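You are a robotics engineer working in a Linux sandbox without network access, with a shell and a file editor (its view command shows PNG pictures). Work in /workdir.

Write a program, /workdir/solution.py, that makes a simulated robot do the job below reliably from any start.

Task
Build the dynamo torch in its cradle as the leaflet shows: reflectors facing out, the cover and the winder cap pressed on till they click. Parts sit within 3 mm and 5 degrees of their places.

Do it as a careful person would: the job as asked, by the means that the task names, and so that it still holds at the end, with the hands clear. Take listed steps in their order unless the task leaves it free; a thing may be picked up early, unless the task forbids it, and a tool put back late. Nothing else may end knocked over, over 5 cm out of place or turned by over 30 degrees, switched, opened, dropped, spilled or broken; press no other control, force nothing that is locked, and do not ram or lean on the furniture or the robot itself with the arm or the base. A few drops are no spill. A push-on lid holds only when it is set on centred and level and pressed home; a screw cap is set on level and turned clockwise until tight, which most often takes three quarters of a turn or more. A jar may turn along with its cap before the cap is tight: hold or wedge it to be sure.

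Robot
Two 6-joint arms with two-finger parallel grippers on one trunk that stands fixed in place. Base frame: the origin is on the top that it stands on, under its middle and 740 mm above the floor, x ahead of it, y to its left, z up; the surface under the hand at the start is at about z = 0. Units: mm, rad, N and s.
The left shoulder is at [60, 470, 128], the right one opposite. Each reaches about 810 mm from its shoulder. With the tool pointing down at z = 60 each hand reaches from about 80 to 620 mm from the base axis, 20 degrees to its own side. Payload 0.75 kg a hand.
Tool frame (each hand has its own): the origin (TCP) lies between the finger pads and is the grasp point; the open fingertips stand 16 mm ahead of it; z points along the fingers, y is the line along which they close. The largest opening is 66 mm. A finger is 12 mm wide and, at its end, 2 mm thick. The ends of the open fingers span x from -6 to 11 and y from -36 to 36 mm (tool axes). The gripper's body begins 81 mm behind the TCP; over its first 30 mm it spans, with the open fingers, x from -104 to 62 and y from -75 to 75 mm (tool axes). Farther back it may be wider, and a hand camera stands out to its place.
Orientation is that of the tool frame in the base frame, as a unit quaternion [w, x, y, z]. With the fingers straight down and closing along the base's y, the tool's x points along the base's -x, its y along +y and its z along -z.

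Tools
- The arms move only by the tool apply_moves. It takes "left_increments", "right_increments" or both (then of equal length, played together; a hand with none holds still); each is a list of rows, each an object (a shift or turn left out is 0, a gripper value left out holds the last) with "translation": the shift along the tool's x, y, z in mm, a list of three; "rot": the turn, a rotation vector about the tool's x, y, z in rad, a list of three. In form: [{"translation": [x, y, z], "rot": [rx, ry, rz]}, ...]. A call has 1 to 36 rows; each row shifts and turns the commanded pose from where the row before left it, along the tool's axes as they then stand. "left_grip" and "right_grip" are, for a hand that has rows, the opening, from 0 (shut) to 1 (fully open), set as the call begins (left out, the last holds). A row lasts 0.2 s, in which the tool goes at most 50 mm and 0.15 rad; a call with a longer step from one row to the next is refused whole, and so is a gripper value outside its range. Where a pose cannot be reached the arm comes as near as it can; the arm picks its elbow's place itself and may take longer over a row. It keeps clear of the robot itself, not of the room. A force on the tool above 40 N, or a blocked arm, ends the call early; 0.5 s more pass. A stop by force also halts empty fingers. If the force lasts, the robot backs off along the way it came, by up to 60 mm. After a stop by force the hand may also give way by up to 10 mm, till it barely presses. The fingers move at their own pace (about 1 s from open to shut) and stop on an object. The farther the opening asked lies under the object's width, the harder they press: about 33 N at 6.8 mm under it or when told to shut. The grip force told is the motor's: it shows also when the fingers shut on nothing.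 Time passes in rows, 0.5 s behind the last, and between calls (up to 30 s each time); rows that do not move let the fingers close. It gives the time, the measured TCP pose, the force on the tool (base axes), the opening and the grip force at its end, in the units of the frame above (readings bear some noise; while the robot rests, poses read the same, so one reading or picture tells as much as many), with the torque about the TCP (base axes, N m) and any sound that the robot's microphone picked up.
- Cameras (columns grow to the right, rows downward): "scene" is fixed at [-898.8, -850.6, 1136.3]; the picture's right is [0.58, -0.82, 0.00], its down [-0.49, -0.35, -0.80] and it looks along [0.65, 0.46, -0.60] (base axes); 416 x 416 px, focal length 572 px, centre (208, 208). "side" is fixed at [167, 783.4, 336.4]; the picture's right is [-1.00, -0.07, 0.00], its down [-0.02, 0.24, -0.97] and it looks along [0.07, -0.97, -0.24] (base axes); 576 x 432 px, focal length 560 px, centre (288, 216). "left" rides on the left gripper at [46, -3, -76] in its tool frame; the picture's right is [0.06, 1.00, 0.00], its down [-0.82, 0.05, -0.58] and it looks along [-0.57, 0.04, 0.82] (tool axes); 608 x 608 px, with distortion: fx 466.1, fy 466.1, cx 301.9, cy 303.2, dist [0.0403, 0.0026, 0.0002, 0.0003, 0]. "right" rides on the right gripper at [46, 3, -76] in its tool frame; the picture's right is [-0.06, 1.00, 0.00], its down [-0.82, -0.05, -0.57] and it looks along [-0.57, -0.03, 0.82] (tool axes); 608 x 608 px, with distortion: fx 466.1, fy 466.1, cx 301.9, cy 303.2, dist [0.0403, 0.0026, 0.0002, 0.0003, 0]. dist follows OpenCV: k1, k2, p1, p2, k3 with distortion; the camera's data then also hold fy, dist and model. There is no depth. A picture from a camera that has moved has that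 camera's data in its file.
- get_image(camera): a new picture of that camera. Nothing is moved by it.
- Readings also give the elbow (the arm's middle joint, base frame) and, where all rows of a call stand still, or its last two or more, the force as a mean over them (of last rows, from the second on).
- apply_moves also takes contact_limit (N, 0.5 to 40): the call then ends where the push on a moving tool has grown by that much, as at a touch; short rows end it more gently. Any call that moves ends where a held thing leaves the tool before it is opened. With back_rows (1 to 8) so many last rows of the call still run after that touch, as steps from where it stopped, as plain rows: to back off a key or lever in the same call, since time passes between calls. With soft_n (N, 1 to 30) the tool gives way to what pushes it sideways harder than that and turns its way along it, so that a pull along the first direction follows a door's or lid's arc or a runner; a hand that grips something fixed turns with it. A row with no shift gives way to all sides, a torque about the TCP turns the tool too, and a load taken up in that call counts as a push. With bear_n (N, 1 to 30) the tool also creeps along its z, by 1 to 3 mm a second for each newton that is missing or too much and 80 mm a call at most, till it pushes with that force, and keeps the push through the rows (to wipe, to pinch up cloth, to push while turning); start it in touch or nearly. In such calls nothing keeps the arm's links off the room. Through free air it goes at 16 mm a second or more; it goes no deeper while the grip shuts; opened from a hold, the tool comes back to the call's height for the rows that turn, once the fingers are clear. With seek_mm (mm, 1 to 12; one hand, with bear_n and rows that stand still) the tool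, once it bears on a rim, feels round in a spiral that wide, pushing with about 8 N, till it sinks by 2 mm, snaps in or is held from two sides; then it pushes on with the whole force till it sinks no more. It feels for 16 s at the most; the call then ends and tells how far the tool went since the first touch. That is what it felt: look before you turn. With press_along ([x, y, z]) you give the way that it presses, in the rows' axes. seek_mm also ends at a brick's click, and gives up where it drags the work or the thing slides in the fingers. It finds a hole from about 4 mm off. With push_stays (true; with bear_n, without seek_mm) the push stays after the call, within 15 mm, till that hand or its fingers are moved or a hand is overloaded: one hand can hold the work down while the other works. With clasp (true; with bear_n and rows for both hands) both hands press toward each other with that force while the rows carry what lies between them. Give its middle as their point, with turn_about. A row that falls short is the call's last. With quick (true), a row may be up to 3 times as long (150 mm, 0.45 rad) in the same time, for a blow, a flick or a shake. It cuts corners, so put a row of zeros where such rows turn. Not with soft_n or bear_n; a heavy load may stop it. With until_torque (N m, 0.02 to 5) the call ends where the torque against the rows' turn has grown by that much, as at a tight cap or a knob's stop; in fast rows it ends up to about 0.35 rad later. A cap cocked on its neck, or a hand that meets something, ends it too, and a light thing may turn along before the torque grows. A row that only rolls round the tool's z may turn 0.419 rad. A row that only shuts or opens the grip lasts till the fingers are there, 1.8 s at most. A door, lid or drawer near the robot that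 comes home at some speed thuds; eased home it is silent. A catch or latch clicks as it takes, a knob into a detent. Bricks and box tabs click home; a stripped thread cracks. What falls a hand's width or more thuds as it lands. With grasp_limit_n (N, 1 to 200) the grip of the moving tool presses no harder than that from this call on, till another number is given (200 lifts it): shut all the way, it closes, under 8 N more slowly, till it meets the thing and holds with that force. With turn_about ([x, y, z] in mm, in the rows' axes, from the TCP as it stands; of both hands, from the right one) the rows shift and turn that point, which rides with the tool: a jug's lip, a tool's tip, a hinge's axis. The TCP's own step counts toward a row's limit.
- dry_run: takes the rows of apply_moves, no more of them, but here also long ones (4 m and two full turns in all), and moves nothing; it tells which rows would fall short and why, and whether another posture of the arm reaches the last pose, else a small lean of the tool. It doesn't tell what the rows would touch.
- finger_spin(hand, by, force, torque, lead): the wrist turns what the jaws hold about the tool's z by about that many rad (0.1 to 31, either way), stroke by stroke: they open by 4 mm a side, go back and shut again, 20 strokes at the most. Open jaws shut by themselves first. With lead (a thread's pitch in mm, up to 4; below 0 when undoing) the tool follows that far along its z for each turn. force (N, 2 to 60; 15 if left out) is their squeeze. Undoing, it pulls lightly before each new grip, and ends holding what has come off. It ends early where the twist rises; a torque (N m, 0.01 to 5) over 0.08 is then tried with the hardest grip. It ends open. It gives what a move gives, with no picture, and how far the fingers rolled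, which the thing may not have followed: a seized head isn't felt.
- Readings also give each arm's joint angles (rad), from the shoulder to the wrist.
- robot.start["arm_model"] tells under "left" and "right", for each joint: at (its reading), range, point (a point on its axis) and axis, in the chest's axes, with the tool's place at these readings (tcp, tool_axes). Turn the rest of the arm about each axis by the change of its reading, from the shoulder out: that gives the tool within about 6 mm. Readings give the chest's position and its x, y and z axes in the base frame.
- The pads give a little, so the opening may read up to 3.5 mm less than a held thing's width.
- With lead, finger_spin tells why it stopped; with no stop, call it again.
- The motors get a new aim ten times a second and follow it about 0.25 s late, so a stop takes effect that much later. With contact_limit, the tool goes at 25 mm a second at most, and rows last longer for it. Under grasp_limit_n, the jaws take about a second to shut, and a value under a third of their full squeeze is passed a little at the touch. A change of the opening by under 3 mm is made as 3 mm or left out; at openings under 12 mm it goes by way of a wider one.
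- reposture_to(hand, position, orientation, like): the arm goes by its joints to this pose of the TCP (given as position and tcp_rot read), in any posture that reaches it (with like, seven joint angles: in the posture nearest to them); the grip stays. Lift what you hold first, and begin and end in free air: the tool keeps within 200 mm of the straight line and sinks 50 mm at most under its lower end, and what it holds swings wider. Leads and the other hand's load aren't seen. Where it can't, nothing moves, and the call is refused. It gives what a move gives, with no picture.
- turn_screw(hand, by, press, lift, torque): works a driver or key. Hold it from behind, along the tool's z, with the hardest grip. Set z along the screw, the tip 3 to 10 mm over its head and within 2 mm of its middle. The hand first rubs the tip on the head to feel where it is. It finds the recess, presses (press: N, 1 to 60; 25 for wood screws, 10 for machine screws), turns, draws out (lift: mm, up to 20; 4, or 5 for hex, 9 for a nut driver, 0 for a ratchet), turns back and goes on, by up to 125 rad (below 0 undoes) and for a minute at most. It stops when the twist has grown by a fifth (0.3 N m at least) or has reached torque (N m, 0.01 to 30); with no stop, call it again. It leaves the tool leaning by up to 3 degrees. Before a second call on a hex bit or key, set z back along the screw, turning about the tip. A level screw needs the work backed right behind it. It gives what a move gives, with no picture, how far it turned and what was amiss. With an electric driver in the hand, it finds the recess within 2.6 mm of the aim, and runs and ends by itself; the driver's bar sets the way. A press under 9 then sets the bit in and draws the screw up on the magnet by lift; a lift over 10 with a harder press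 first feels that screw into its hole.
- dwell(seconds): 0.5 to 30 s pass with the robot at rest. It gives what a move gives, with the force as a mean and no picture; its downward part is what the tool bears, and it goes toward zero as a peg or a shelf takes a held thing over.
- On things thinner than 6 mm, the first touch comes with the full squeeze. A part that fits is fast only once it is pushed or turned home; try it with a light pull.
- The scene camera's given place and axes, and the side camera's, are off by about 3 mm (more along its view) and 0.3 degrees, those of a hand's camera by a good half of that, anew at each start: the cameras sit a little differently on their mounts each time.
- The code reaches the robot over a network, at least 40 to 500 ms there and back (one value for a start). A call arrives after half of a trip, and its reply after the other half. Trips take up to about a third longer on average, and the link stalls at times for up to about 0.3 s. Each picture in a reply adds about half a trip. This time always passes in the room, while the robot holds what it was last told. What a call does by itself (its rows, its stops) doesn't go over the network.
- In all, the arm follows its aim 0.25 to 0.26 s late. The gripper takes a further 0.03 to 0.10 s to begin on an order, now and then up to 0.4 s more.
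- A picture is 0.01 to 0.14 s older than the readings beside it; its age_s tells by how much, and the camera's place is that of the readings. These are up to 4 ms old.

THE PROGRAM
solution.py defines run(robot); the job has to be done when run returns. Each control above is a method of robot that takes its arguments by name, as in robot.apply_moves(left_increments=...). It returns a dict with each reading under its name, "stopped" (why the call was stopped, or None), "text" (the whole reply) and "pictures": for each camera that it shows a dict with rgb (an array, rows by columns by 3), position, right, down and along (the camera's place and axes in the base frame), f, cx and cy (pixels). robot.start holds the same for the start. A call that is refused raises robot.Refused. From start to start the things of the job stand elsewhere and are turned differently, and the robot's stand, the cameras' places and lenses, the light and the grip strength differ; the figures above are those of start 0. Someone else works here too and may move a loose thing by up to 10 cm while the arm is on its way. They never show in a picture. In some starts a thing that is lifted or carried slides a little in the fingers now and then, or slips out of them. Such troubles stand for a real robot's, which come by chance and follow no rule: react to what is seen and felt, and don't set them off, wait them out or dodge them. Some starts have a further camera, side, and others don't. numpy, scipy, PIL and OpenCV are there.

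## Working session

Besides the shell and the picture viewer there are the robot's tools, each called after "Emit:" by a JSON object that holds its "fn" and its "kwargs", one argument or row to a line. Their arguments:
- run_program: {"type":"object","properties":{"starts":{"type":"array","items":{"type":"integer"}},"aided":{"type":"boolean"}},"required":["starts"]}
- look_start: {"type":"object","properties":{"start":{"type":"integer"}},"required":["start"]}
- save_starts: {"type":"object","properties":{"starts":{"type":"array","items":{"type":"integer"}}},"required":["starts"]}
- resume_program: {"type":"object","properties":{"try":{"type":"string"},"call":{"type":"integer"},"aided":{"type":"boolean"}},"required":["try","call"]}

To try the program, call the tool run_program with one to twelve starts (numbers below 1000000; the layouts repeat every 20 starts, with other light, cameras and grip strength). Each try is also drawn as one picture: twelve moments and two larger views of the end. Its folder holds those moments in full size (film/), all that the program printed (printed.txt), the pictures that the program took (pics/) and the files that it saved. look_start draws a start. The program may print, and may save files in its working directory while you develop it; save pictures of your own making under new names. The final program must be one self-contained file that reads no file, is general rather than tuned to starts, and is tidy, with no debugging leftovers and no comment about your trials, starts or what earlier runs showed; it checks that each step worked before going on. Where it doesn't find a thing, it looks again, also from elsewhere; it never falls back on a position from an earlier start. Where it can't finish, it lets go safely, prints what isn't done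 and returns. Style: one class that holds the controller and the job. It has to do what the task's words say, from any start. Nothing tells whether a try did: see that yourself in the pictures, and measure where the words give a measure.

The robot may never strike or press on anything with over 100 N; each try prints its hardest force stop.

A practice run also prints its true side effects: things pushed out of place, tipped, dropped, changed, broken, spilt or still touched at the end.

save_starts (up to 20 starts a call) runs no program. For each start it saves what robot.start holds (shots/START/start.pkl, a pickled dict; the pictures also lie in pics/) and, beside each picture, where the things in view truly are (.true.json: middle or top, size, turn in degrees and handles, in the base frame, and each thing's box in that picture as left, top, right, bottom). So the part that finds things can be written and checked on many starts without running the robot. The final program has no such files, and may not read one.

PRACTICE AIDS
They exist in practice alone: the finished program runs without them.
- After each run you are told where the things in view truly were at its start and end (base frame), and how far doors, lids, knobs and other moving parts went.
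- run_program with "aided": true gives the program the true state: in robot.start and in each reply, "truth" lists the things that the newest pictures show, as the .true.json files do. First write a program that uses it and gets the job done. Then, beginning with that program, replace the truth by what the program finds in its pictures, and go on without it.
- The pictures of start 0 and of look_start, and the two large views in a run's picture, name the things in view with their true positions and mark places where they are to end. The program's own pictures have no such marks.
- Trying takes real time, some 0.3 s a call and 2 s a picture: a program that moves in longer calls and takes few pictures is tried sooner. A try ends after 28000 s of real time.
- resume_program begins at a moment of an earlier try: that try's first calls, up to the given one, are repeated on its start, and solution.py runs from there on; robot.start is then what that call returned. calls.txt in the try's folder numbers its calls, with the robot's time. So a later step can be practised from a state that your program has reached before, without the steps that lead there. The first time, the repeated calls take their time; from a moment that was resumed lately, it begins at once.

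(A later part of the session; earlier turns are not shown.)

```bash
cd /workdir && ls -la . src dev && wc -l src/*.py && cat build.py && cat src/0_const.py && cat src/1_geometry.py
```

```text
.:
total 96
drwxr-xr-x  8 agent agent  4096 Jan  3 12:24 .
drwxr-xr-x 22 root  root   4096 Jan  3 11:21 ..
-rw-r--r--  1 agent agent   414 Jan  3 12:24 build.py
drwxr-xr-x  2 agent agent  4096 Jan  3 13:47 dev
-rw-r--r--  1 agent agent   461 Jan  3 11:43 layouts.py
drwxr-xr-x  2 agent agent  4096 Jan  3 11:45 pics
drwxr-xr-x 26 agent agent  4096 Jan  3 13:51 runs
drwxr-xr-x 22 agent agent  4096 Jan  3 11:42 shots
-rw-r--r--  1 agent agent 56873 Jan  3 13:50 solution.py
drwxr-xr-x  2 agent agent  4096 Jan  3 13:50 src
drwxr-xr-x  3 agent agent  4096 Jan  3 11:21 start0

dev:
total 243984
drwxr-xr-x 2 agent agent      4096 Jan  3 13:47 .
drwxr-xr-x 8 agent agent      4096 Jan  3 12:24 ..
-rw-r--r-- 1 agent agent      2190 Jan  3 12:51 D.pkl
-rw-r--r-- 1 agent agent      3962 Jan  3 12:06 T0.pkl
-rw-r--r-- 1 agent agent      5008 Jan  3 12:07 T1.pkl
-rw-r--r-- 1 agent agent      4995 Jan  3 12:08 T2.pkl
-rw-r--r-- 1 agent agent 249625757 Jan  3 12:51 V.pkl
-rw-r--r-- 1 agent agent      1027 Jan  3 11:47 a1.py
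-rw-r--r-- 1 agent agent       682 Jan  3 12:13 a2.py
-rw-r--r-- 1 agent agent       860 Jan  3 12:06 a3.py
-rw-r--r-- 1 agent agent      1176 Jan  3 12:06 a4.py
-rw-r--r-- 1 agent agent      1263 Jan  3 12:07 a5.py
-rw-r--r-- 1 agent agent      1444 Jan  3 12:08 a6.py
-rw-r--r-- 1 agent agent      2105 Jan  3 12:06 ba.py
-rw-r--r-- 1 agent agent      2935 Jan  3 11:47 base.py
-rw-r--r-- 1 agent agent      2711 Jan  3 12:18 f1.py
-rw-r--r-- 1 agent agent       585 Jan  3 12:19 f2.py
-rw-r--r-- 1 agent agent     11901 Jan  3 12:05 geo.py
-rw-r--r-- 1 agent agent      1597 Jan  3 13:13 k1.py
-rw-r--r-- 1 agent agent       828 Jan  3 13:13 k2.py
-rw-r--r-- 1 agent agent       986 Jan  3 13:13 k3.py
-rw-r--r-- 1 agent agent      1868 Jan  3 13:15 k4.py
-rw-r--r-- 1 agent agent       590 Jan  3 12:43 load.py
-rw-r--r-- 1 agent agent       373 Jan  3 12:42 m1.py
-rw-r--r-- 1 agent agent      1452 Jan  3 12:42 m2.py
-rw-r--r-- 1 agent agent       922 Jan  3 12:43 m3.py
-rw-r--r-- 1 agent agent      4628 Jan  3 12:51 models.py
-rw-r--r-- 1 agent agent       752 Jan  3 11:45 mont.py
-rw-r--r-- 1 agent agent      1404 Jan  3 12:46 p1.py
-rw-r--r-- 1 agent agent      2813 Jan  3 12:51 p2.py
-rw-r--r-- 1 agent agent      1176 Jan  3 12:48 p3.py
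-rw-r--r-- 1 agent agent      1289 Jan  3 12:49 p4.py
-rw-r--r-- 1 agent agent      1454 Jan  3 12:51 p5.py
-rw-r--r-- 1 agent agent       866 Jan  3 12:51 p6.py
-rw-r--r-- 1 agent agent       239 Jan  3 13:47 q1.py
-rw-r--r-- 1 agent agent      2307 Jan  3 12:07 shellmodel.py
-rw-r--r-- 1 agent agent     20717 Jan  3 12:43 sol006.py
-rw-r--r-- 1 agent agent       438 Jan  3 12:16 v1.py
-rw-r--r-- 1 agent agent      1148 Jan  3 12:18 v2.py
-rw-r--r-- 1 agent agent      1535 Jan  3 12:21 v3.py
-rw-r--r-- 1 agent agent       420 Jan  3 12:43 v4.py
-rw-r--r-- 1 agent agent       443 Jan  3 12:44 v5.py
-rw-r--r-- 1 agent agent       945 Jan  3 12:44 v6.py

src:
total 104
drwxr-xr-x 2 agent agent  4096 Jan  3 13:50 .
drwxr-xr-x 8 agent agent  4096 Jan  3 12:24 ..
-rw-r--r-- 1 agent agent  2280 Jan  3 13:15 0_const.py
-rw-r--r-- 1 agent agent  8165 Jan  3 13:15 1_geometry.py
-rw-r--r-- 1 agent agent  4481 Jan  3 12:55 2_solids.py
-rw-r--r-- 1 agent agent  4020 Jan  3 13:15 3_parts.py
-rw-r--r-- 1 agent agent 15227 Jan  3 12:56 4_vision.py
-rw-r--r-- 1 agent agent  9453 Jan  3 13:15 5_motion.py
-rw-r--r-- 1 agent agent  5397 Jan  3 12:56 6_seeing.py
-rw-r--r-- 1 agent agent  3609 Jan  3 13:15 7_handling.py
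-rw-r--r-- 1 agent agent  1769 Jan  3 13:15 aid.py
-rw-r--r-- 1 agent agent  1088 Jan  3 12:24 rec.py
-rw-r--r-- 1 agent agent  2336 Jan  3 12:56 x1.py
-rw-r--r-- 1 agent agent  4457 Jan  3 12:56 x2.py
-rw-r--r-- 1 agent agent  1522 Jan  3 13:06 x3.py
-rw-r--r-- 1 agent agent  3601 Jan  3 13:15 x4.py
-rw-r--r-- 1 agent agent  1368 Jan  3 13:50 x5.py
   31 src/0_const.py
  208 src/1_geometry.py
   78 src/2_solids.py
   56 src/3_parts.py
  268 src/4_vision.py
  185 src/5_motion.py
   93 src/6_seeing.py
   67 src/7_handling.py
   31 src/aid.py
   24 src/rec.py
   39 src/x1.py
   74 src/x2.py
   24 src/x3.py
   54 src/x4.py
   21 src/x5.py
 1253 total
import sys,glob,os
os.chdir('/workdir/src')
g=open('1_geometry.py').read();c=open('0_const.py').read()
g=g.replace("DOWN = np.diag([-1.0, 1.0, -1.0])\n","DOWN = np.diag([-1.0, 1.0, -1.0])\n"+c)
out=g
for f in sorted(glob.glob('[2-9]_*.py')):
    s=open(f).read(); out+=('\n' if s.startswith('    ') else '\n\n')+s
for f in sys.argv[1:]: out+='\n\n'+open(f+'.py').read()
open('/workdir/solution.py','w').write(out)
WRIST_REACH = 596.0                                           # shoulder to wrist, with the elbow still bent
JOINT_STIFFNESS = np.array([43.0, 265, 227, 10, 37, 10])      # N m / rad
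JOINT_LOAD = np.array([0, 10.0, 8.3, 0, 0, 0])                # N at the tool that would bend each joint as the arm's weight does
JOINT_PLAY = np.array([5, 4, 7.5, 2, 2, 4.5]) * 1e-3          # how far friction makes a joint trail its aim, in rad
JOINT_PLAY_RISE = np.array([0, 14, 0, 0, 0, 0]) * 1e-3        # and how much more for each metre of lever
LEAFLET_HALF, LEAFLET_TOP, LEAFLET_SLOPE = 210.0, 265.0, 63 * DEG
FULL_OPENING = 66.0
TIPS = np.array([[1, 0, 0, 2.0], [0, 1, 0, 0], [0, 0, 1, 16.0], [0, 0, 0, 1]])
FINGER = ((-10.4, 0.1, -40), (-1.2, 0.1, 16), (7.2, 0.1, 16), (8.7, 2.2, 16), (15.5, 19.2, -20))    # x, thickness, z

# Colours against the table's, as logarithms: the ranges of red/green, blue/green and brightness, and their slack.
COLOURS = dict(
    table=((-0.02, 0.02), (-0.025, 0.025), (-0.5, 0.3), (0.015, 0.02, 0.25)),
    wood=((0.17, 0.38), (-0.45, -0.15), (-0.6, 0.5), (0.04, 0.05, 0.25)),
    red=((0.55, 1.25), (-0.3, 0.05), (-1.6, 0.0), (0.1, 0.08, 0.25)),
    groove=((0.55, 1.25), (-0.3, 0.05), (-1.9, -0.3), (0.1, 0.08, 0.25)),
    steel=((0.06, 0.2), (-0.08, 0.1), (-0.6, 0.7), (0.02, 0.04, 0.25)),
    black=((0.02, 0.14), (0.0, 0.14), (-1.7, -0.55), (0.04, 0.04, 0.12)),
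    white=((0.04, 0.1), (0.0, 0.09), (0.15, 0.6), (0.02, 0.03, 0.15)),
    green=((-1.0, -0.35), (-0.5, -0.1), (-0.9, 0.5), (0.1, 0.06, 0.25)),
    yellow=((0.15, 0.35), (-1.2, -0.55), (-0.4, 0.5), (0.04, 0.1, 0.25)),
    copper=((0.35, 0.8), (-0.6, -0.2), (-1.1, -0.1), (0.08, 0.08, 0.25)),
    brass=((0.22, 0.55), (-1.2, -0.45), (-0.9, 0.5), (0.05, 0.12, 0.25)),
    glass=((-0.085, -0.03), (0.055, 0.13), (-0.35, 0.35), (0.015, 0.015, 0.25)),
    hole=((0.03, 0.2), (-0.1, 0.08), (-1.5, -0.2), (0.04, 0.04, 0.25)))
GREY = 120.0
MATERIAL = {name: i for i, name in enumerate(COLOURS)}
COLOUR_RANGE = np.array([np.transpose(colour[:3]) for colour in COLOURS.values()])
COLOUR_SLACK = np.array([colour[3] for colour in COLOURS.values()])
RGB = GREY * np.exp(COLOUR_RANGE.mean(1) @ np.array([[1, 0, 0], [0, 0, 1], [1, 1, 1]]))
SHINY = np.isin(list(COLOURS), ('steel', 'brass', 'copper'))
"""Builds the dynamo torch in its cradle, with two soft arms and their hand cameras."""
from types import SimpleNamespace

import cv2
import numpy as np
from scipy.ndimage import gaussian_filter1d
from scipy.optimize import least_squares
from scipy.spatial import cKDTree
from scipy.spatial.transform import Rotation

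DEG = np.pi / 180
DOWN = np.diag([-1.0, 1.0, -1.0])


# ---------------------------------------------------------------- poses (4 x 4, mm and rad)

def rot(vector):
    return cv2.Rodrigues(np.asarray(vector, float).reshape(3, 1))[0]


def rotvec(R):
    return Rotation.from_matrix(R).as_rotvec()


def pose(place=(0, 0, 0), R=np.eye(3)):
    T = np.eye(4)
    T[:3, :3], T[:3, 3] = R, place
    return T


def upright(x, y, z, yaw=0.0):
    return pose((x, y, z), rot((0, 0, yaw)))


def yaw_of(T):
    return np.arctan2(T[1, 0], T[0, 0])


def tilt_of(T):
    return np.arccos(min(1.0, abs(T[2, 2])))


def inv(T):
    return pose(-T[:3, :3].T @ T[:3, 3], T[:3, :3].T)


def apply(T, points):
    return np.asarray(points, float) @ T[:3, :3].T + T[:3, 3]


def twist(six):
    return pose(six[:3], rot(six[3:]))


def untwist(T):
    return np.r_[T[:3, 3], rotvec(T[:3, :3])]


def raised(T, height):
    return pose((0, 0, height)) @ T


def unit(v):
    return v / np.maximum(np.linalg.norm(v, axis=-1, keepdims=True), 1e-12)


def wrap(angle, period=2 * np.pi):
    return (angle + period / 2) % period - period / 2


# ---------------------------------------------------------------- arms

def skew(v):
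    return np.array([[0, -v[2], v[1]], [v[2], 0, -v[0]], [-v[1], v[0], 0]])


def read_tool(reading, hand):
    w, x, y, z = reading[hand + '_tcp_rot']
    return pose(reading[hand + '_position'], Rotation.from_quat([x, y, z, w]).as_matrix())


def read_camera(picture):
    axes = np.array([picture['right'], picture['down'], picture['along']], float).T
    return pose(picture['position'], Rotation.from_matrix(axes).as_matrix())


def make_arm(start, hand):
    """The arm's chain of joints, and what is learnt about it while it works."""
    model = start['arm_model'][hand]
    real = [i for i, (low, high) in enumerate(model['range']) if high > low]
    chest = pose(start['chest position'], Rotation.from_matrix(np.array(start['chest axes']).T).as_matrix())
    points = apply(chest, np.array(model['point'])[real])
    axes = unit(np.array(model['axis'])[real] @ chest[:3, :3].T)
    screws = np.zeros((6, 4, 4))
    for screw, point, axis in zip(screws, points, axes):
        screw[:3, :3], screw[:3, 3] = skew(axis), np.cross(point, axis)
    tool = chest @ pose(model['tcp'], Rotation.from_matrix(np.array(model['tool_axes']).T).as_matrix())
    given_mount = inv(read_tool(start, hand)) @ read_camera(start['pictures'][hand])
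    return SimpleNamespace(
        hand=hand, real=real, zero=np.array(model['at'])[real], limits=np.array(model['range'])[real],
        points=points, axes=axes, screws=screws, tool=tool, given_mount=given_mount, mount=given_mount,
        finger_mount=given_mount, tint=np.zeros(2), offset=np.zeros(6), trim=np.zeros(6),
        read=None, aim=None, opening=0.0, load=None, sightings=[])


def forward(arm, q):
    """The tool's pose, and the joints' points and axes, for one posture or many."""
    q = np.asarray(q, float)
    T, points, axes = np.eye(4), [], []
    for j, screw in enumerate(arm.screws):
        angle = (q[..., j] - arm.zero[j])[..., None, None]
        T = T @ (np.eye(4) + np.sin(angle) * screw + (1 - np.cos(angle)) * (screw @ screw))
        points.append(T[..., :3, :3] @ arm.points[j] + T[..., :3, 3])
        axes.append(T[..., :3, :3] @ arm.axes[j])
    return T @ arm.tool, np.stack(points, -2), np.stack(axes, -2)


def lead(arm, q, heading, push):
    """How far the joints' aims must be ahead of posture q, for joints that move this way and a push down in N."""
    T, points, axes = forward(arm, q)
    levers = np.cross(axes, T[:3, 3] - points)[:, 2] / 1000
    return levers * (JOINT_LOAD - push) / JOINT_STIFFNESS + heading * (JOINT_PLAY + JOINT_PLAY_RISE * np.abs(levers)) + arm.trim


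def converge(arm, goal, q):
    """The posture near q that puts the tool at goal, or None."""
    q = np.array(q, float)
    for _ in range(25):
        T, points, axes = forward(arm, q)
        error = np.r_[goal[:3, 3] - T[:3, 3], rotvec(goal[:3, :3] @ T[:3, :3].T)]
        step = np.linalg.lstsq(np.c_[np.cross(axes, T[:3, 3] - points), axes].T, error, rcond=None)[0]
        q += step * min(1.0, 0.5 / max(np.abs(step).max(), 1e-9))
        if np.abs(step).max() < 1e-5:
            return q
    return None


def posture(arm, goal):
    """The elbow-up posture that puts the tool at goal, well inside the arm's reach and ranges, or None."""
    wrist = apply(goal @ inv(arm.tool), arm.points[4]) - arm.points[1]
    if np.linalg.norm(wrist) > WRIST_REACH:
        return None
    was = arm.points[4] - arm.points[1]
    waist = arm.zero[0] + arm.axes[0, 2] * (np.arctan2(wrist[1], wrist[0]) - np.arctan2(was[1], was[0]))
    q = np.array([wrap(waist), 0.2, 1.4, 0.0, 1.5, 0.0])
    q[5] = -wrap(yaw_of(inv(forward(arm, q)[0]) @ goal))
    q = converge(arm, goal, q)
    if q is None:
        return None
    q[5] = wrap(q[5])
    inside = np.all((q > arm.limits[:, 0] + 0.08) & (q < arm.limits[:, 1] - 0.08))
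    return q if inside and abs(q[3]) < 1.2 and q[4] > 0.3 else None


def hand_points(opening):
    """Points on the outside of the fingers, their rail, the cameras and the wrist (tool axes)."""
    points = []
    for side in (-1, 1):
        for z, thick, x0, x1 in ((16, 3, -6, 9), (6, 7, -6, 11), (-6, 13, -6, 13), (-20, 20, -8, 17),
                                 (-40, 29, -12, 22), (-65, 40, -16, 28)):
            points += [(x, side * (opening / 2 + t), z) for x in (x0, x1) for t in (0, thick)]
        for z in (-81, -112):
            points += [(x, side * y, z) for x in (-30, 0, 30) for y in (25, 50, 75)]
        points += [(62, side * 22, z) for z in (-70, -112)]
        points += [(x, side * 24, z) for x in (-104, -80, -55) for z in (-81, -135)]
        points += [(x, side * 38, z) for x in (-38, 0, 38) for z in (-145, -175, -205, -235)]
    return np.array(points, float)


def body_points(arm, q, opening):
    """Points that stand for the hand and the arm, for each of the postures q."""
    T, joints, _ = forward(arm, np.atleast_2d(q))
    hand = hand_points(opening) @ T[:, :3, :3].transpose(0, 2, 1) + T[:, None, :3, 3]
    share = np.linspace(0, 1, 9)[None, :, None]
    links = [joints[:, a, None] * (1 - share) + joints[:, b, None] * share for a, b in ((1, 2), (2, 4))]
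    return hand, np.concatenate(links, 1)


# ---------------------------------------------------------------- distances to what stands about

def box_distance(points, low, high):
    beyond = np.maximum(low - points, points - high)
    return np.linalg.norm(np.maximum(beyond, 0), axis=-1) + np.minimum(beyond.max(-1), 0)


def drum_distance(points, radius, top, x=0.0):
    beyond = np.stack([np.hypot(points[..., 0] - x, points[..., 1]) - radius, points[..., 2] - top], -1)
    return np.linalg.norm(np.maximum(beyond, 0), axis=-1) + np.minimum(beyond.max(-1), 0)


def trunk_distance(points):
    """The trunk: a stepped foot at the origin, and a tube that leans back from it."""
    foot = [drum_distance(points, radius, top) for radius, top in ((51, 48), (42, 78), (30, 108))]
    along, rest = unit(np.array([-0.31, 0.0, 1.0])), points - (0, 0, 100)
    tube = np.linalg.norm(rest - np.maximum(rest @ along, 0)[..., None] * along, axis=-1) - 20
    return np.min(foot + [tube], axis=0)


def plinth_distance(arm, points):
    """An arm's own foot and shoulder."""
    points = points - arm.points[1] * (1, 1, 0)
    return np.min([drum_distance(points, radius, top) for radius, top in ((110, 25), (85, 85), (65, 200))], axis=0)


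def leaflet_distance(points):
    """The leaflet on its stand, in its own axes: x along its foot, y back from it."""
    face = points[..., 2] * np.cos(LEAFLET_SLOPE) - points[..., 1] * np.sin(LEAFLET_SLOPE)
    return np.maximum(face, box_distance(points, (-LEAFLET_HALF, 0, 0), (LEAFLET_HALF, 195, LEAFLET_TOP)))
```

```bash
cd /workdir && cat src/2_solids.py src/3_parts.py
```

```text
# ---------------------------------------------------------------- solids

def prism(outline, z0, z1, material, bevel=0.0, smooth=False, frame=np.eye(4), toothed=False):
    """A convex solid over an anticlockwise outline: its faces, and its edges with the two faces at each."""
    a = np.c_[outline, np.zeros(len(outline))]
    b = np.roll(a, -1, 0)
    up = np.tile([0.0, 0.0, 1.0], (len(a), 1))
    out = unit(np.cross(b - a, up))
    low, high = a + z0 * up, a + z1 * up
    normals = np.r_[out, up[:1], -up[:1]] @ frame[:3, :3].T
    levels = (normals * apply(frame, np.r_[low, high[:1], low[:1]])).sum(1)
    rims = [(high, high + b - a, out, up, False)]
    if z1 - z0 > 0.5:
        rims += [(low, low + b - a, out, -up, False), (low, high, out, np.roll(out, 1, 0), smooth)]
    edges = [(apply(frame, p), apply(frame, q), n @ frame[:3, :3].T, m @ frame[:3, :3].T, 0.0 if soft else bevel, soft, toothed)
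             for rim in rims for p, q, n, m in zip(*rim[:4]) for soft in rim[4:]]
    corners = apply(frame, np.r_[low, high])
    return SimpleNamespace(normals=normals, levels=levels, edges=edges, corners=corners, material=MATERIAL[material],
                           middle=corners.mean(0), radius=np.linalg.norm(corners - corners.mean(0), axis=1).max())


def block(x0, x1, y0, y1, z0, z1, material, bevel=0.0):
    (x0, x1), (y0, y1) = sorted((x0, x1)), sorted((y0, y1))
    return prism([(x0, y0), (x1, y0), (x1, y1), (x0, y1)], z0, z1, material, bevel)


def drum(x, radius, z0, z1, material, bevel=0.0, frame=np.eye(4), toothed=False):
    n = 16 if radius < 5 else 32 if radius < 14 else 48
    angles = np.arange(n) * 2 * np.pi / n
    outline = radius / np.cos(np.pi / n) * np.c_[np.cos(angles), np.sin(angles)] + (x, 0)
    return prism(outline, z0, z1, material, bevel, True, frame, toothed)


class Part:
    """A thing's model, with points along its edges; key is the material that gives it away."""

    def __init__(self, name, solids, key, **facts):
        vars(self).update(facts, name=name, solids=solids, key=MATERIAL[key])
        corners = np.concatenate([solid.corners for solid in solids])
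        self.low, self.high = corners.min(0), corners.max(0)
        self.middle = (self.low + self.high) / 2
        self.radius = np.linalg.norm(corners - self.middle, axis=1).max()
        rows, spacing = [], 2.2 if self.radius > 50 else 1.3
        for p, q, n, m, bevel, soft, toothed in (edge for solid in solids for edge in solid.edges):
            length = np.linalg.norm(q - p)
            count, inset = max(1, int(length / spacing)), min(bevel / length, 0.25)
            for share in inset + (1 - 2 * inset) * (np.arange(count) + 0.5) / count:
                rows.append(np.r_[p + share * (q - p), (q - p) / length, n, m, bevel, soft, toothed])
        self.edges = np.array(rows)
        self.outline = self.edges[np.unique(np.floor(self.edges[:, :3] / 12), axis=0, return_index=True)[1], :3]

    def distance(self, points):
        """How far the points, given in its own axes, are from it at least."""
        distance = box_distance(points, self.low, self.high)
        near = distance < 25
        exact = np.min([(points[near] @ solid.normals.T - solid.levels).max(1) for solid in self.solids], axis=0)
        distance[near] = np.maximum(distance[near], exact)
        return distance


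def cast(bodies, directions):
    """What the camera's rays meet among bodies (part, pose in the camera's axes): distance, material, normal, body."""
    depth, material = np.full(len(directions), np.inf), np.zeros(len(directions), int)
    normal, which = np.zeros((len(directions), 3)), np.full(len(directions), -1)
    for index, (part, T) in enumerate(bodies):
        origin, D = inv(T)[:3, 3], directions @ T[:3, :3]
        for solid in part.solids:
            to = solid.middle - origin
            near = np.flatnonzero((D @ to) ** 2 > to @ to - solid.radius ** 2)
            slope = D[near] @ solid.normals.T
            t = (solid.levels - solid.normals @ origin) / np.where(slope == 0, 1e-12, slope)
            enter = np.where(slope < 0, t, -np.inf)
            first = enter.max(1)
            hit = (first > 0) & (first < np.where(slope >= 0, t, np.inf).min(1)) & (first < depth[near])
            near = near[hit]
            depth[near], material[near], which[near] = first[hit], solid.material, index
            normal[near] = solid.normals[enter[hit].argmax(1)] @ T[:3, :3].T
    return depth, material, normal, which
# ---------------------------------------------------------------- the torch

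def shell_solids():
    """The torch's shell in its cradle: x runs from the reflector's end to the winder's, z up from the table."""
    solids = [block(-90.1, 90.1, -48.1, 48.1, 0, 10.65, 'wood', 0.65), block(-69, 69, -27, 27, 12, 16, 'red'),
              block(-42.45, -40.15, -23, 23, 16, 21, 'red', 0.3), block(-21.45, -19.1, -23, 23, 16, 21, 'red', 0.3),
              drum(-6, 13.25, 16, 20.1, 'red'), drum(-6, 11.4, 20.1, 20.12, 'groove'),
              drum(15, 3.9, 16, 28.2, 'red'), drum(15, 1.9, 36.9, 37.2, 'steel'),
              drum(43, 5, 16, 35.9, 'red'), drum(43, 2.5, 44, 44.3, 'steel')]
    for s in (-1, 1):
        solids += [block(s * 71.05, s * 78.65, -36.65, 36.65, 10.65, 19.6, 'wood', 0.6),
                   block(-71.05, 71.05, s * 28.95, s * 36.65, 10.65, 19.6, 'wood', 0.6),
                   block(s * 65, s * 71.05, -28.95, 28.95, 16, 20.2, 'red', 0.6),
                   block(-65, 65, s * 23, s * 28.95, 16, 20.2, 'red', 0.6),
                   block(s * 65, s * 67.1, -17.7, 17.7, 20.2, 25, 'red', 0.3),
                   block(-40, 60, s * 23, s * 24.9, 20.2, 25, 'red', 0.3),
                   block(-40.15, -21.45, s * 17.7, s * 23, 16, 21, 'red', 0.3)]
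    return solids


def make_parts():
    """The parts in the leaflet's order.

    seat: x and z of its place in the shell; entry: how far over its place it begins to engage; period: the least
    turn that leaves it alike (0: round); width and grip: the fingers' gap on it and their tips' height over its foot."""
    sides = (-1, 1)
    discs = [drum(0, 9.37, 0, 1.3, 'steel', frame=pose((-9.5, s * 10.4, 15.9), rot((0, -90 * DEG, 0)))) for s in sides]
    arrow = prism([(-6.45, 0), (5.2, -8.4), (5.2, 8.4)], 26.1, 26.2, 'white')
    poles = [block(-3.1, 3.1, s * 7.9, s * 13.05, 22, 22.1, 'steel') for s in sides]
    hub = [block(s * 4.55, s * 9.5, -9.5, 9.5, 0, 10.05, 'black', 0.6) for s in sides]
    hub += [block(-4.55, 4.55, s * 4.55, s * 9.5, 0, 10.05, 'black', 0.6) for s in sides]
    return [
        Part('reflector block', [block(-9.5, 9.5, -22.05, 22.05, 0, 26.1, 'black', 1.0), arrow] + discs, 'black',
                  seat=(-53.1, 16), entry=10, period=360 * DEG, width=44, grip=13),
        Part('cell pack', [block(-8.4, 8.4, -16.85, 16.85, 0, 22, 'green', 2.2)] + poles, 'green',
                  seat=(-30.8, 16), entry=6, period=180 * DEG, width=34, grip=12),
        Part('dynamo', [drum(0, 11, 0, 12, 'steel'), drum(0, 11.1, 3.5, 8.6, 'copper'),
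                             drum(0, 4, 12, 18, 'brass', toothed=True)], 'brass',
                  seat=(-6, 16), entry=6, period=0, width=22, grip=6.5),
        Part('small gear', [drum(0, 16.55, 0, 3.05, 'white', toothed=True), drum(0, 5.95, 3.05, 14, 'white', toothed=True),
                                 drum(0, 2.2, 14, 14.05, 'hole')], 'white',
                  seat=(15, 29), entry=9.5, period=0, width=11, grip=6),
        Part('drive gear', [drum(0, 21.55, 0, 3, 'yellow', toothed=True), drum(0, 7.05, 3, 12, 'yellow', 0.4),
                                 block(-4, 4, -4, 4, 12, 23.6, 'yellow', 0.5), drum(0, 2.55, 23.6, 29.05, 'yellow', 0.4)], 'yellow',
                  seat=(43, 36.5), entry=9, period=90 * DEG, width=8, grip=15),
        Part('cover', [block(-70, 70, -27.9, 27.9, 0, 26.3, 'glass'), drum(43, 8.05, 26.3, 26.35, 'table')], 'glass',
                  seat=(0, 21), entry=22, period=360 * DEG, width=56, grip=10),
        Part('winder', hub + [block(-56, -9.5, -5.75, 5.75, 0, 5, 'black', 0.6), drum(-49.3, 7.4, 5, 26, 'red', 2.4)], 'red',
                  seat=(43, 48.5), entry=12, period=360 * DEG, width=19, grip=3),
        Part('winder cap', [drum(0, 7.85, 0, 11, 'red', 0.9)], 'red',
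                  seat=(43, 60), entry=6, period=0, width=16, grip=3.5)]


SHELL = Part('shell', shell_solids(), 'wood', period=360 * DEG)
PARTS = make_parts()
REFLECTOR, CELLS, DYNAMO, SMALL_GEAR, DRIVE_GEAR, COVER, WINDER, CAP = PARTS
```

```bash
cd /workdir && cat src/4_vision.py
```

```text
# ---------------------------------------------------------------- pictures

def project(view, points):
    """Pixels of points given in the camera's axes."""
    z = np.maximum(points[..., 2], 1.0)
    x, y = points[..., 0] / z, points[..., 1] / z
    k1, k2, p1, p2, k3 = view.dist
    r2 = np.minimum(x * x + y * y, 4.0)
    gain = 1 + r2 * (k1 + r2 * (k2 + r2 * k3))
    u = x * gain + 2 * p1 * x * y + p2 * (r2 + 2 * x * x)
    v = y * gain + p1 * (r2 + 2 * y * y) + 2 * p2 * x * y
    return np.stack([view.lens[0, 0] * u + view.lens[0, 2], view.lens[1, 1] * v + view.lens[1, 2]], -1)


def rays(view, pixels):
    flat = cv2.undistortPoints(np.asarray(pixels, float).reshape(-1, 1, 2), view.lens, view.dist).reshape(-1, 2)
    return unit(np.c_[flat, np.ones(len(flat))])


def sample(image, pixels):
    """The image's values at these pixels; zero outside it."""
    pixels = np.asarray(pixels, np.float32)
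    return cv2.remap(image, pixels[..., 0], pixels[..., 1], cv2.INTER_LINEAR)


def make_view(picture, arm):
    lens = np.array([[picture['f'], 0, picture['cx']], [0, picture.get('fy', picture['f']), picture['cy']], [0, 0, 1.0]])
    read = converge(arm, read_camera(picture) @ inv(arm.given_mount), arm.read)
    return SimpleNamespace(arm=arm, rgb=picture['rgb'], lens=lens, f=picture['f'], read=read, opening=arm.opening,
                           dist=np.array(picture.get('dist', np.zeros(5)), float))


def camera_of(view):
    return forward(view.arm, view.read + view.arm.offset)[0] @ view.arm.mount


def finger_outline(side, opening):
    """A finger's corners as its camera sees them (tool axes): back edge, tip, front edge."""
    return np.array([(x, side * (opening / 2 + thick), z) for x, thick, z in FINGER])


def unhidden(view):
    """1 where the fingers leave the picture free."""
    to_camera = inv(view.arm.mount)
    left, right = (project(view, apply(to_camera, finger_outline(side, view.opening))) for side in (-1, 1))
    free = np.ones(view.rgb.shape[:2], np.uint8)
    for outline, border in ((left, -2000), (right, 2600)):
        back, front = (outline[i] + 8 * (outline[i] - outline[j]) for i, j in ((0, 1), (-1, -2)))
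        cv2.fillPoly(free, [np.round(np.r_[[back], outline, [front, (border, 2000)]]).astype(np.int32)], 0)
        cv2.fillPoly(free, [np.round([outline[1] + (0, 25), back, (border, 2000), (border, outline[1, 1] + 25)]).astype(np.int32)], 0)
    return cv2.erode(free, np.ones((9, 9), np.uint8)).astype(np.float32)


def log_colours(rgb):
    """Red over green, blue over green and brightness, as logarithms."""
    logs = np.log(cv2.GaussianBlur(rgb.astype(np.float32), (0, 0), 0.9) + 6)
    return np.dstack([logs[..., 0] - logs[..., 1], logs[..., 2] - logs[..., 1], logs[..., 1]])


def table_tint(views):
    """The commonest tint in these pictures, which is the table's."""
    colours = np.concatenate([log_colours(view.rgb)[:300:4, ::4].reshape(-1, 3) for view in views])
    tints = colours[colours[:, 2] > np.log(60), :2]
    tint = np.median(tints, 0)
    for width in (0.1, 0.05, 0.03, 0.03):
        tint = tints[np.abs(tints - tint).max(1) < width].mean(0)
    return tint


def develop(view):
    """Adds the picture with the table made a plain grey, its colours, and the part that the fingers leave free."""
    colours, free = log_colours(view.rgb) - np.float32((*view.arm.tint, 0)), unhidden(view)
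    table = (np.abs(colours[..., :2]).max(2) < 0.04) & (free > 0) & (colours[..., 2] > np.log(50))
    level = np.percentile(colours[..., 2][table], 60) if table.sum() > 3000 else np.log(130)
    colours[..., 2] -= level
    gains = GREY / np.exp(level + np.array([view.arm.tint[0], 0, view.arm.tint[1]]))
    return SimpleNamespace(**vars(view), image=((view.rgb + 6.0) * gains).astype(np.float32), colours=colours, free=free)


def looks_like(colours, material):
    """From 0 to 1: how well each colour suits the material."""
    low, high = COLOUR_RANGE[material]
    beyond = np.maximum(np.maximum(low - colours, colours - high), 0) / COLOUR_SLACK[material]
    return np.exp(-0.5 * (beyond ** 2).sum(-1)).astype(np.float32)


# ---------------------------------------------------------------- finding a part by its colours

def match(view, part, guesses, reach):
    """Shifts the part's look in each pose (camera axes) up to reach mm over the picture and keeps the best one."""
    middle = np.mean([apply(T, part.middle) for T in guesses], 0)
    scale = view.f * np.linalg.norm(middle) / middle[2] ** 2
    cell = max(1.0, part.radius * scale / 26)
    centre = project(view, middle)
    spread = max(np.linalg.norm(apply(T, part.middle) - middle) for T in guesses)
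    half, play = int((part.radius + spread) * scale / cell * 1.1) + 8, int(reach * scale / cell) + 1
    steps = np.arange(-half - play, half + play + 1) * cell
    pixels = centre + np.stack(np.meshgrid(steps, steps), -1)
    free = sample(view.free, pixels)
    colours = sample(view.colours, pixels)
    suits = {m: looks_like(colours, m) for m in {solid.material for solid in part.solids} | {0}}
    plain = 1 - np.max([suits[m] for m in suits if m], axis=0) * (1 - suits[0])
    directions = rays(view, pixels[play:-play, play:-play])
    best = None
    for index, T in enumerate(guesses):
        _, material, _, which = cast([(part, T)], directions)
        material, inside = material.reshape(2 * half + 1, -1), which.reshape(2 * half + 1, -1) == 0
        if not inside.any():
            continue
        near, far = (cv2.dilate(inside.astype(np.float32), np.ones((n, n))) for n in (3, 13))
        ring = far - near
        masks = {m: (inside & (material == m)).astype(np.float32) for m in np.unique(material[inside])}
        total = sum(np.sqrt(mask.sum()) for mask in masks.values())
        layers = [(suits[m], mask / np.sqrt(mask.sum()) / total) for m, mask in masks.items()] + [(plain, ring / ring.sum() / 2)]
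        score = sum(cv2.matchTemplate(np.float32((suit - 0.4) * free), np.float32(mask), cv2.TM_CCORR) for suit, mask in layers)
        row, column = np.unravel_index(score.argmax(), score.shape)
        if best is None or score[row, column] > best.score:
            window = np.s_[row:row + 2 * half + 1, column:column + 2 * half + 1]
            seen = sum((mask * free[window]).sum() for _, mask in layers[:-1])
            a, b = rays(view, [centre, centre + cell * (np.array([column, row]) - play)])
            best = SimpleNamespace(
                score=score[row, column], index=index, pose=pose(R=rot(np.cross(a, b))) @ T, seen=seen,
                suits=sum((suit[window] * mask * free[window]).sum() for suit, mask in layers[:-1]) / max(seen, 1e-6),
                on_table=(suits[0][window] * ring * free[window]).sum() / max((ring * free[window]).sum(), 1e-6))
    return best


# ---------------------------------------------------------------- measuring a part by its edges

def visible_edges(view, part, T, others=()):
    """The edge points that should show, with the change of colour to be expected across each."""
    edges = part.edges
    eye = unit(edges[:, :3] - inv(T)[:3, 3])
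    tangent, one, two, bevel = edges[:, 3:6], edges[:, 6:9], edges[:, 9:12], edges[:, 12:13]
    facing = [(eye * face).sum(1) < 0 for face in (one, two)]
    rim = facing[0] != facing[1]
    across = np.cross(eye, tangent)
    steep = np.linalg.norm(across, axis=1) > 0.3
    across = unit(across) * np.where((across * (one + two)).sum(1) < 0, -1, 1)[:, None]
    points = edges[:, :3] + bevel * (np.where(rim[:, None], across, unit(one + two)) - one - two)
    pixels = project(view, apply(T, points))
    free = sample(view.free, pixels[:, None] + 4 * np.array([(1, 1), (-1, -1)])).min(1) > 0.99
    index = np.flatnonzero(free & steep & (rim | (facing[0] & (edges[:, 13] == 0))))
    at, normal = apply(T, edges[index, :3]), across[index] @ T[:3, :3].T
    probes = unit(np.concatenate([unit(at) + side / view.f * normal for side in (-0.03, -1.3, 1.3)]))
    depth, material, surface, _ = (x.reshape(3, len(index), *x.shape[1:]) for x in cast([(part, T), *others], probes))
    shade = np.where(np.isfinite(depth), 0.62 + 0.38 * np.clip(surface @ T[:3, 2], 0, 1), 1.0)
    gap = np.minimum(depth[2], 1e4) - np.minimum(depth[1], 1e4)
    shade[2] *= np.where((material[1] == material[2]) & (gap > 2.5), 0.8, 1.0)
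    inner, outer = (RGB[material[i]] * shade[i, :, None] for i in (1, 2))
    keep = (depth[0] > np.linalg.norm(at, axis=1) - 0.3) & (np.linalg.norm(outer - inner, axis=1) > 10)
    keep &= depth[1] > np.linalg.norm(at, axis=1) - 8
    mean = unit(unit(inner) + unit(outer))
    brighter = ((outer - inner) * mean).sum(1, keepdims=True)
    tint = outer - inner - brighter * mean
    tinted = np.linalg.norm(tint, axis=1) > 7
    shiny = SHINY[material[1]] | SHINY[material[2]]
    plain = np.abs(brighter[:, 0]) > 5 * np.linalg.norm(tint, axis=1)
    change = np.where(shiny[:, None], tint, np.where(plain[:, None], outer - inner, tint + 0.1 * brighter * mean))
    return SimpleNamespace(index=index[keep], points=points[index][keep], across=across[index][keep], change=unit(change)[keep],
                           tinted=tinted[keep], shiny=shiny[keep], toothed=edges[index[keep], 14] > 0)


def image_normals(view, T, points, across):
    at, normal = apply(T, points), across @ T[:3, :3].T
    pixels = project(view, at)
    along = unit(project(view, at + 0.1 * np.cross(normal, unit(at))) - pixels)
    out = np.c_[-along[:, 1], along[:, 0]]
    return pixels, out * np.sign(((project(view, at + 0.1 * normal) - pixels) * out).sum(1))[:, None]


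def find_edges(image, pixels, normals, change, reach, shiny=False):
    """For each pixel, how far along its normal the colour changes in the way expected, and how strongly.

    Beside shiny metal a change of brightness counts either way."""
    sigma = max(0.8, reach / 10)
    steps = np.arange(-reach - 3 * sigma - 1, reach + 3 * sigma + 1.01, 0.5)
    line = pixels[:, None] + steps[None, :, None] * normals[:, None]
    along = np.c_[-normals[:, 1], normals[:, 0]][:, None]
    profile = np.mean([sample(image, line + shift * along) for shift in (-1.5, 0, 1.5)], axis=0)
    rise = gaussian_filter1d(profile, 2 * sigma, axis=1, order=1) * 5 * sigma
    slope = np.einsum('nsc,nc->ns', rise, change) + np.reshape(shiny, (-1, 1)) * np.abs(rise.mean(2)) * 0.6
    a, b, c = slope[:, :-2], slope[:, 1:-1], slope[:, 2:]
    steps = steps[1:-1]
    peaks = np.where((b >= a) & (b > c) & (b > 3.5) & (np.abs(steps) <= reach), b, 0)
    at = np.arange(len(pixels)), (peaks * np.exp(-0.5 * (steps / reach) ** 2)).argmax(1)
    return steps[at[1]] + 0.25 * (a[at] - c[at]) / np.minimum(a[at] - 2 * b[at] + c[at], -1e-3) * (peaks[at] > 0), peaks[at]


def edge_jacobian(view, T, points, normals):
    """How far each point moves along its normal in the picture, for a twist of the body about its origin."""
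    at = apply(T, points)
    pixels = project(view, at)
    shift = np.stack([((project(view, at + 0.01 * T[:3, k]) - pixels) * normals).sum(1) * 100 for k in range(3)], 1)
    return np.c_[shift, np.cross(points, shift)]


def meet_edges(view, T, edges, reach):
    """Looks for these edges in the picture; a gear's teeth are blurred into one rim for it."""
    pixels, normals = image_normals(view, T, edges.points, edges.across)
    offset, strength = find_edges(view.image, pixels, normals, edges.change, reach, edges.shiny)
    if edges.toothed.any():
        blurred = cv2.GaussianBlur(view.image, (0, 0), 0.6 * view.f / T[2, 3])
        rim = find_edges(blurred, pixels, normals, edges.change, reach, edges.shiny)
        offset, strength = np.where(edges.toothed, rim, (offset, strength))
    return pixels + offset[:, None] * normals, normals, strength


def refine(view, part, T, doubt, others=(), reaches=(7, 4, 2.5), prior=None):
    """Fits the pose T (camera axes) to the picture's edges. doubt: how far the prior may be off, in mm and rad."""
    prior = T if prior is None else prior
    stiffness = np.diag(1 / np.asarray(doubt, float) ** 2)
    for reach in reaches:
        edges = visible_edges(view, part, T, others)
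        if len(edges.points) < 12:
            return None
        found, normals, strength = meet_edges(view, T, edges, reach)
        trust = np.minimum(1, strength / 12) * np.where(edges.tinted, 1.0, 0.5)
        J = edge_jacobian(view, T, edges.points, normals)
        for step in range(6):
            error = ((found - project(view, apply(T, edges.points))) * normals).sum(1)
            scale = max(0.7, reach * 0.55 ** (step + 1))
            weight = trust / (1 + (error / scale) ** 2) ** 2 / max(scale, 1.0) ** 2
            information = J.T @ (J * weight[:, None])
            T = T @ twist(np.linalg.solve(information + stiffness, J.T @ (weight * error) + stiffness @ untwist(inv(T) @ prior)))
    error = ((found - project(view, apply(T, edges.points))) * normals).sum(1)
    good = (strength > 0) & (np.abs(error) < 1.2)
    return SimpleNamespace(pose=T, fit=good.mean(), count=good.sum(), information=information, edges=edges, good=good)


def spun(part, T, yaw):
    """The pose T turned about the part's own middle."""
    return T @ pose(part.middle) @ upright(0, 0, 0, yaw) @ pose(-part.middle)


def match_standing(view, part, expected, reach, yaws):
    """Matches the part standing near the pose expected (base frame), turned by any of these yaws."""
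    camera = camera_of(view)
    if apply(inv(camera) @ expected, part.middle)[2] < part.radius * 0.6 + 30:
        return None
    found = match(view, part, [inv(camera) @ spun(part, expected, yaw) for yaw in yaws], reach)
    if found is not None:
        turned = spun(part, expected, yaws[found.index])
        ray, middle = camera[:3, :3] @ apply(found.pose, part.middle), apply(turned, part.middle)
        found.place = pose(camera[:3, 3] + ray * (middle[2] - camera[2, 3]) / min(ray[2], -1.0) - middle) @ turned
    return found


def measure_mount(views):
    """Where the camera sits on its hand, from the outline of the fingers in its pictures."""
    mount = views[0].arm.mount
    share = np.linspace(0.1, 0.9, 12)[:, None]
    for reach in (20, 10, 5, 3):
        rows, offsets = [], []
        for view in views:
            for side in (-1, 1):
                outline = finger_outline(side, view.opening)
                points = np.concatenate([outline[i] + share * (outline[i + 1] - outline[i]) for i in (0, 1, 3)])
                along = np.repeat(np.diff(outline, axis=0)[[0, 1, 3]], len(share), 0)
                pixels, normals = image_normals(view, inv(mount), points, side * unit(np.cross(along, points - mount[:3, 3])))
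                offset, strength = find_edges(view.image, pixels, normals, np.full(points.shape, 3 ** -0.5), reach)
                good = (strength > 25) & np.all((pixels > 25) & (pixels < len(view.image) - 25), axis=1)
                rows.append(edge_jacobian(view, inv(mount), points, normals)[good, :3])
                offsets.append(offset[good])
        J, offsets = np.concatenate(rows), np.concatenate(offsets)
        shift = least_squares(lambda x: np.r_[J @ x - offsets, x / 2], np.zeros(3), loss='cauchy', f_scale=reach / 5).x
        mount = pose(-shift) @ mount
    return mount
```

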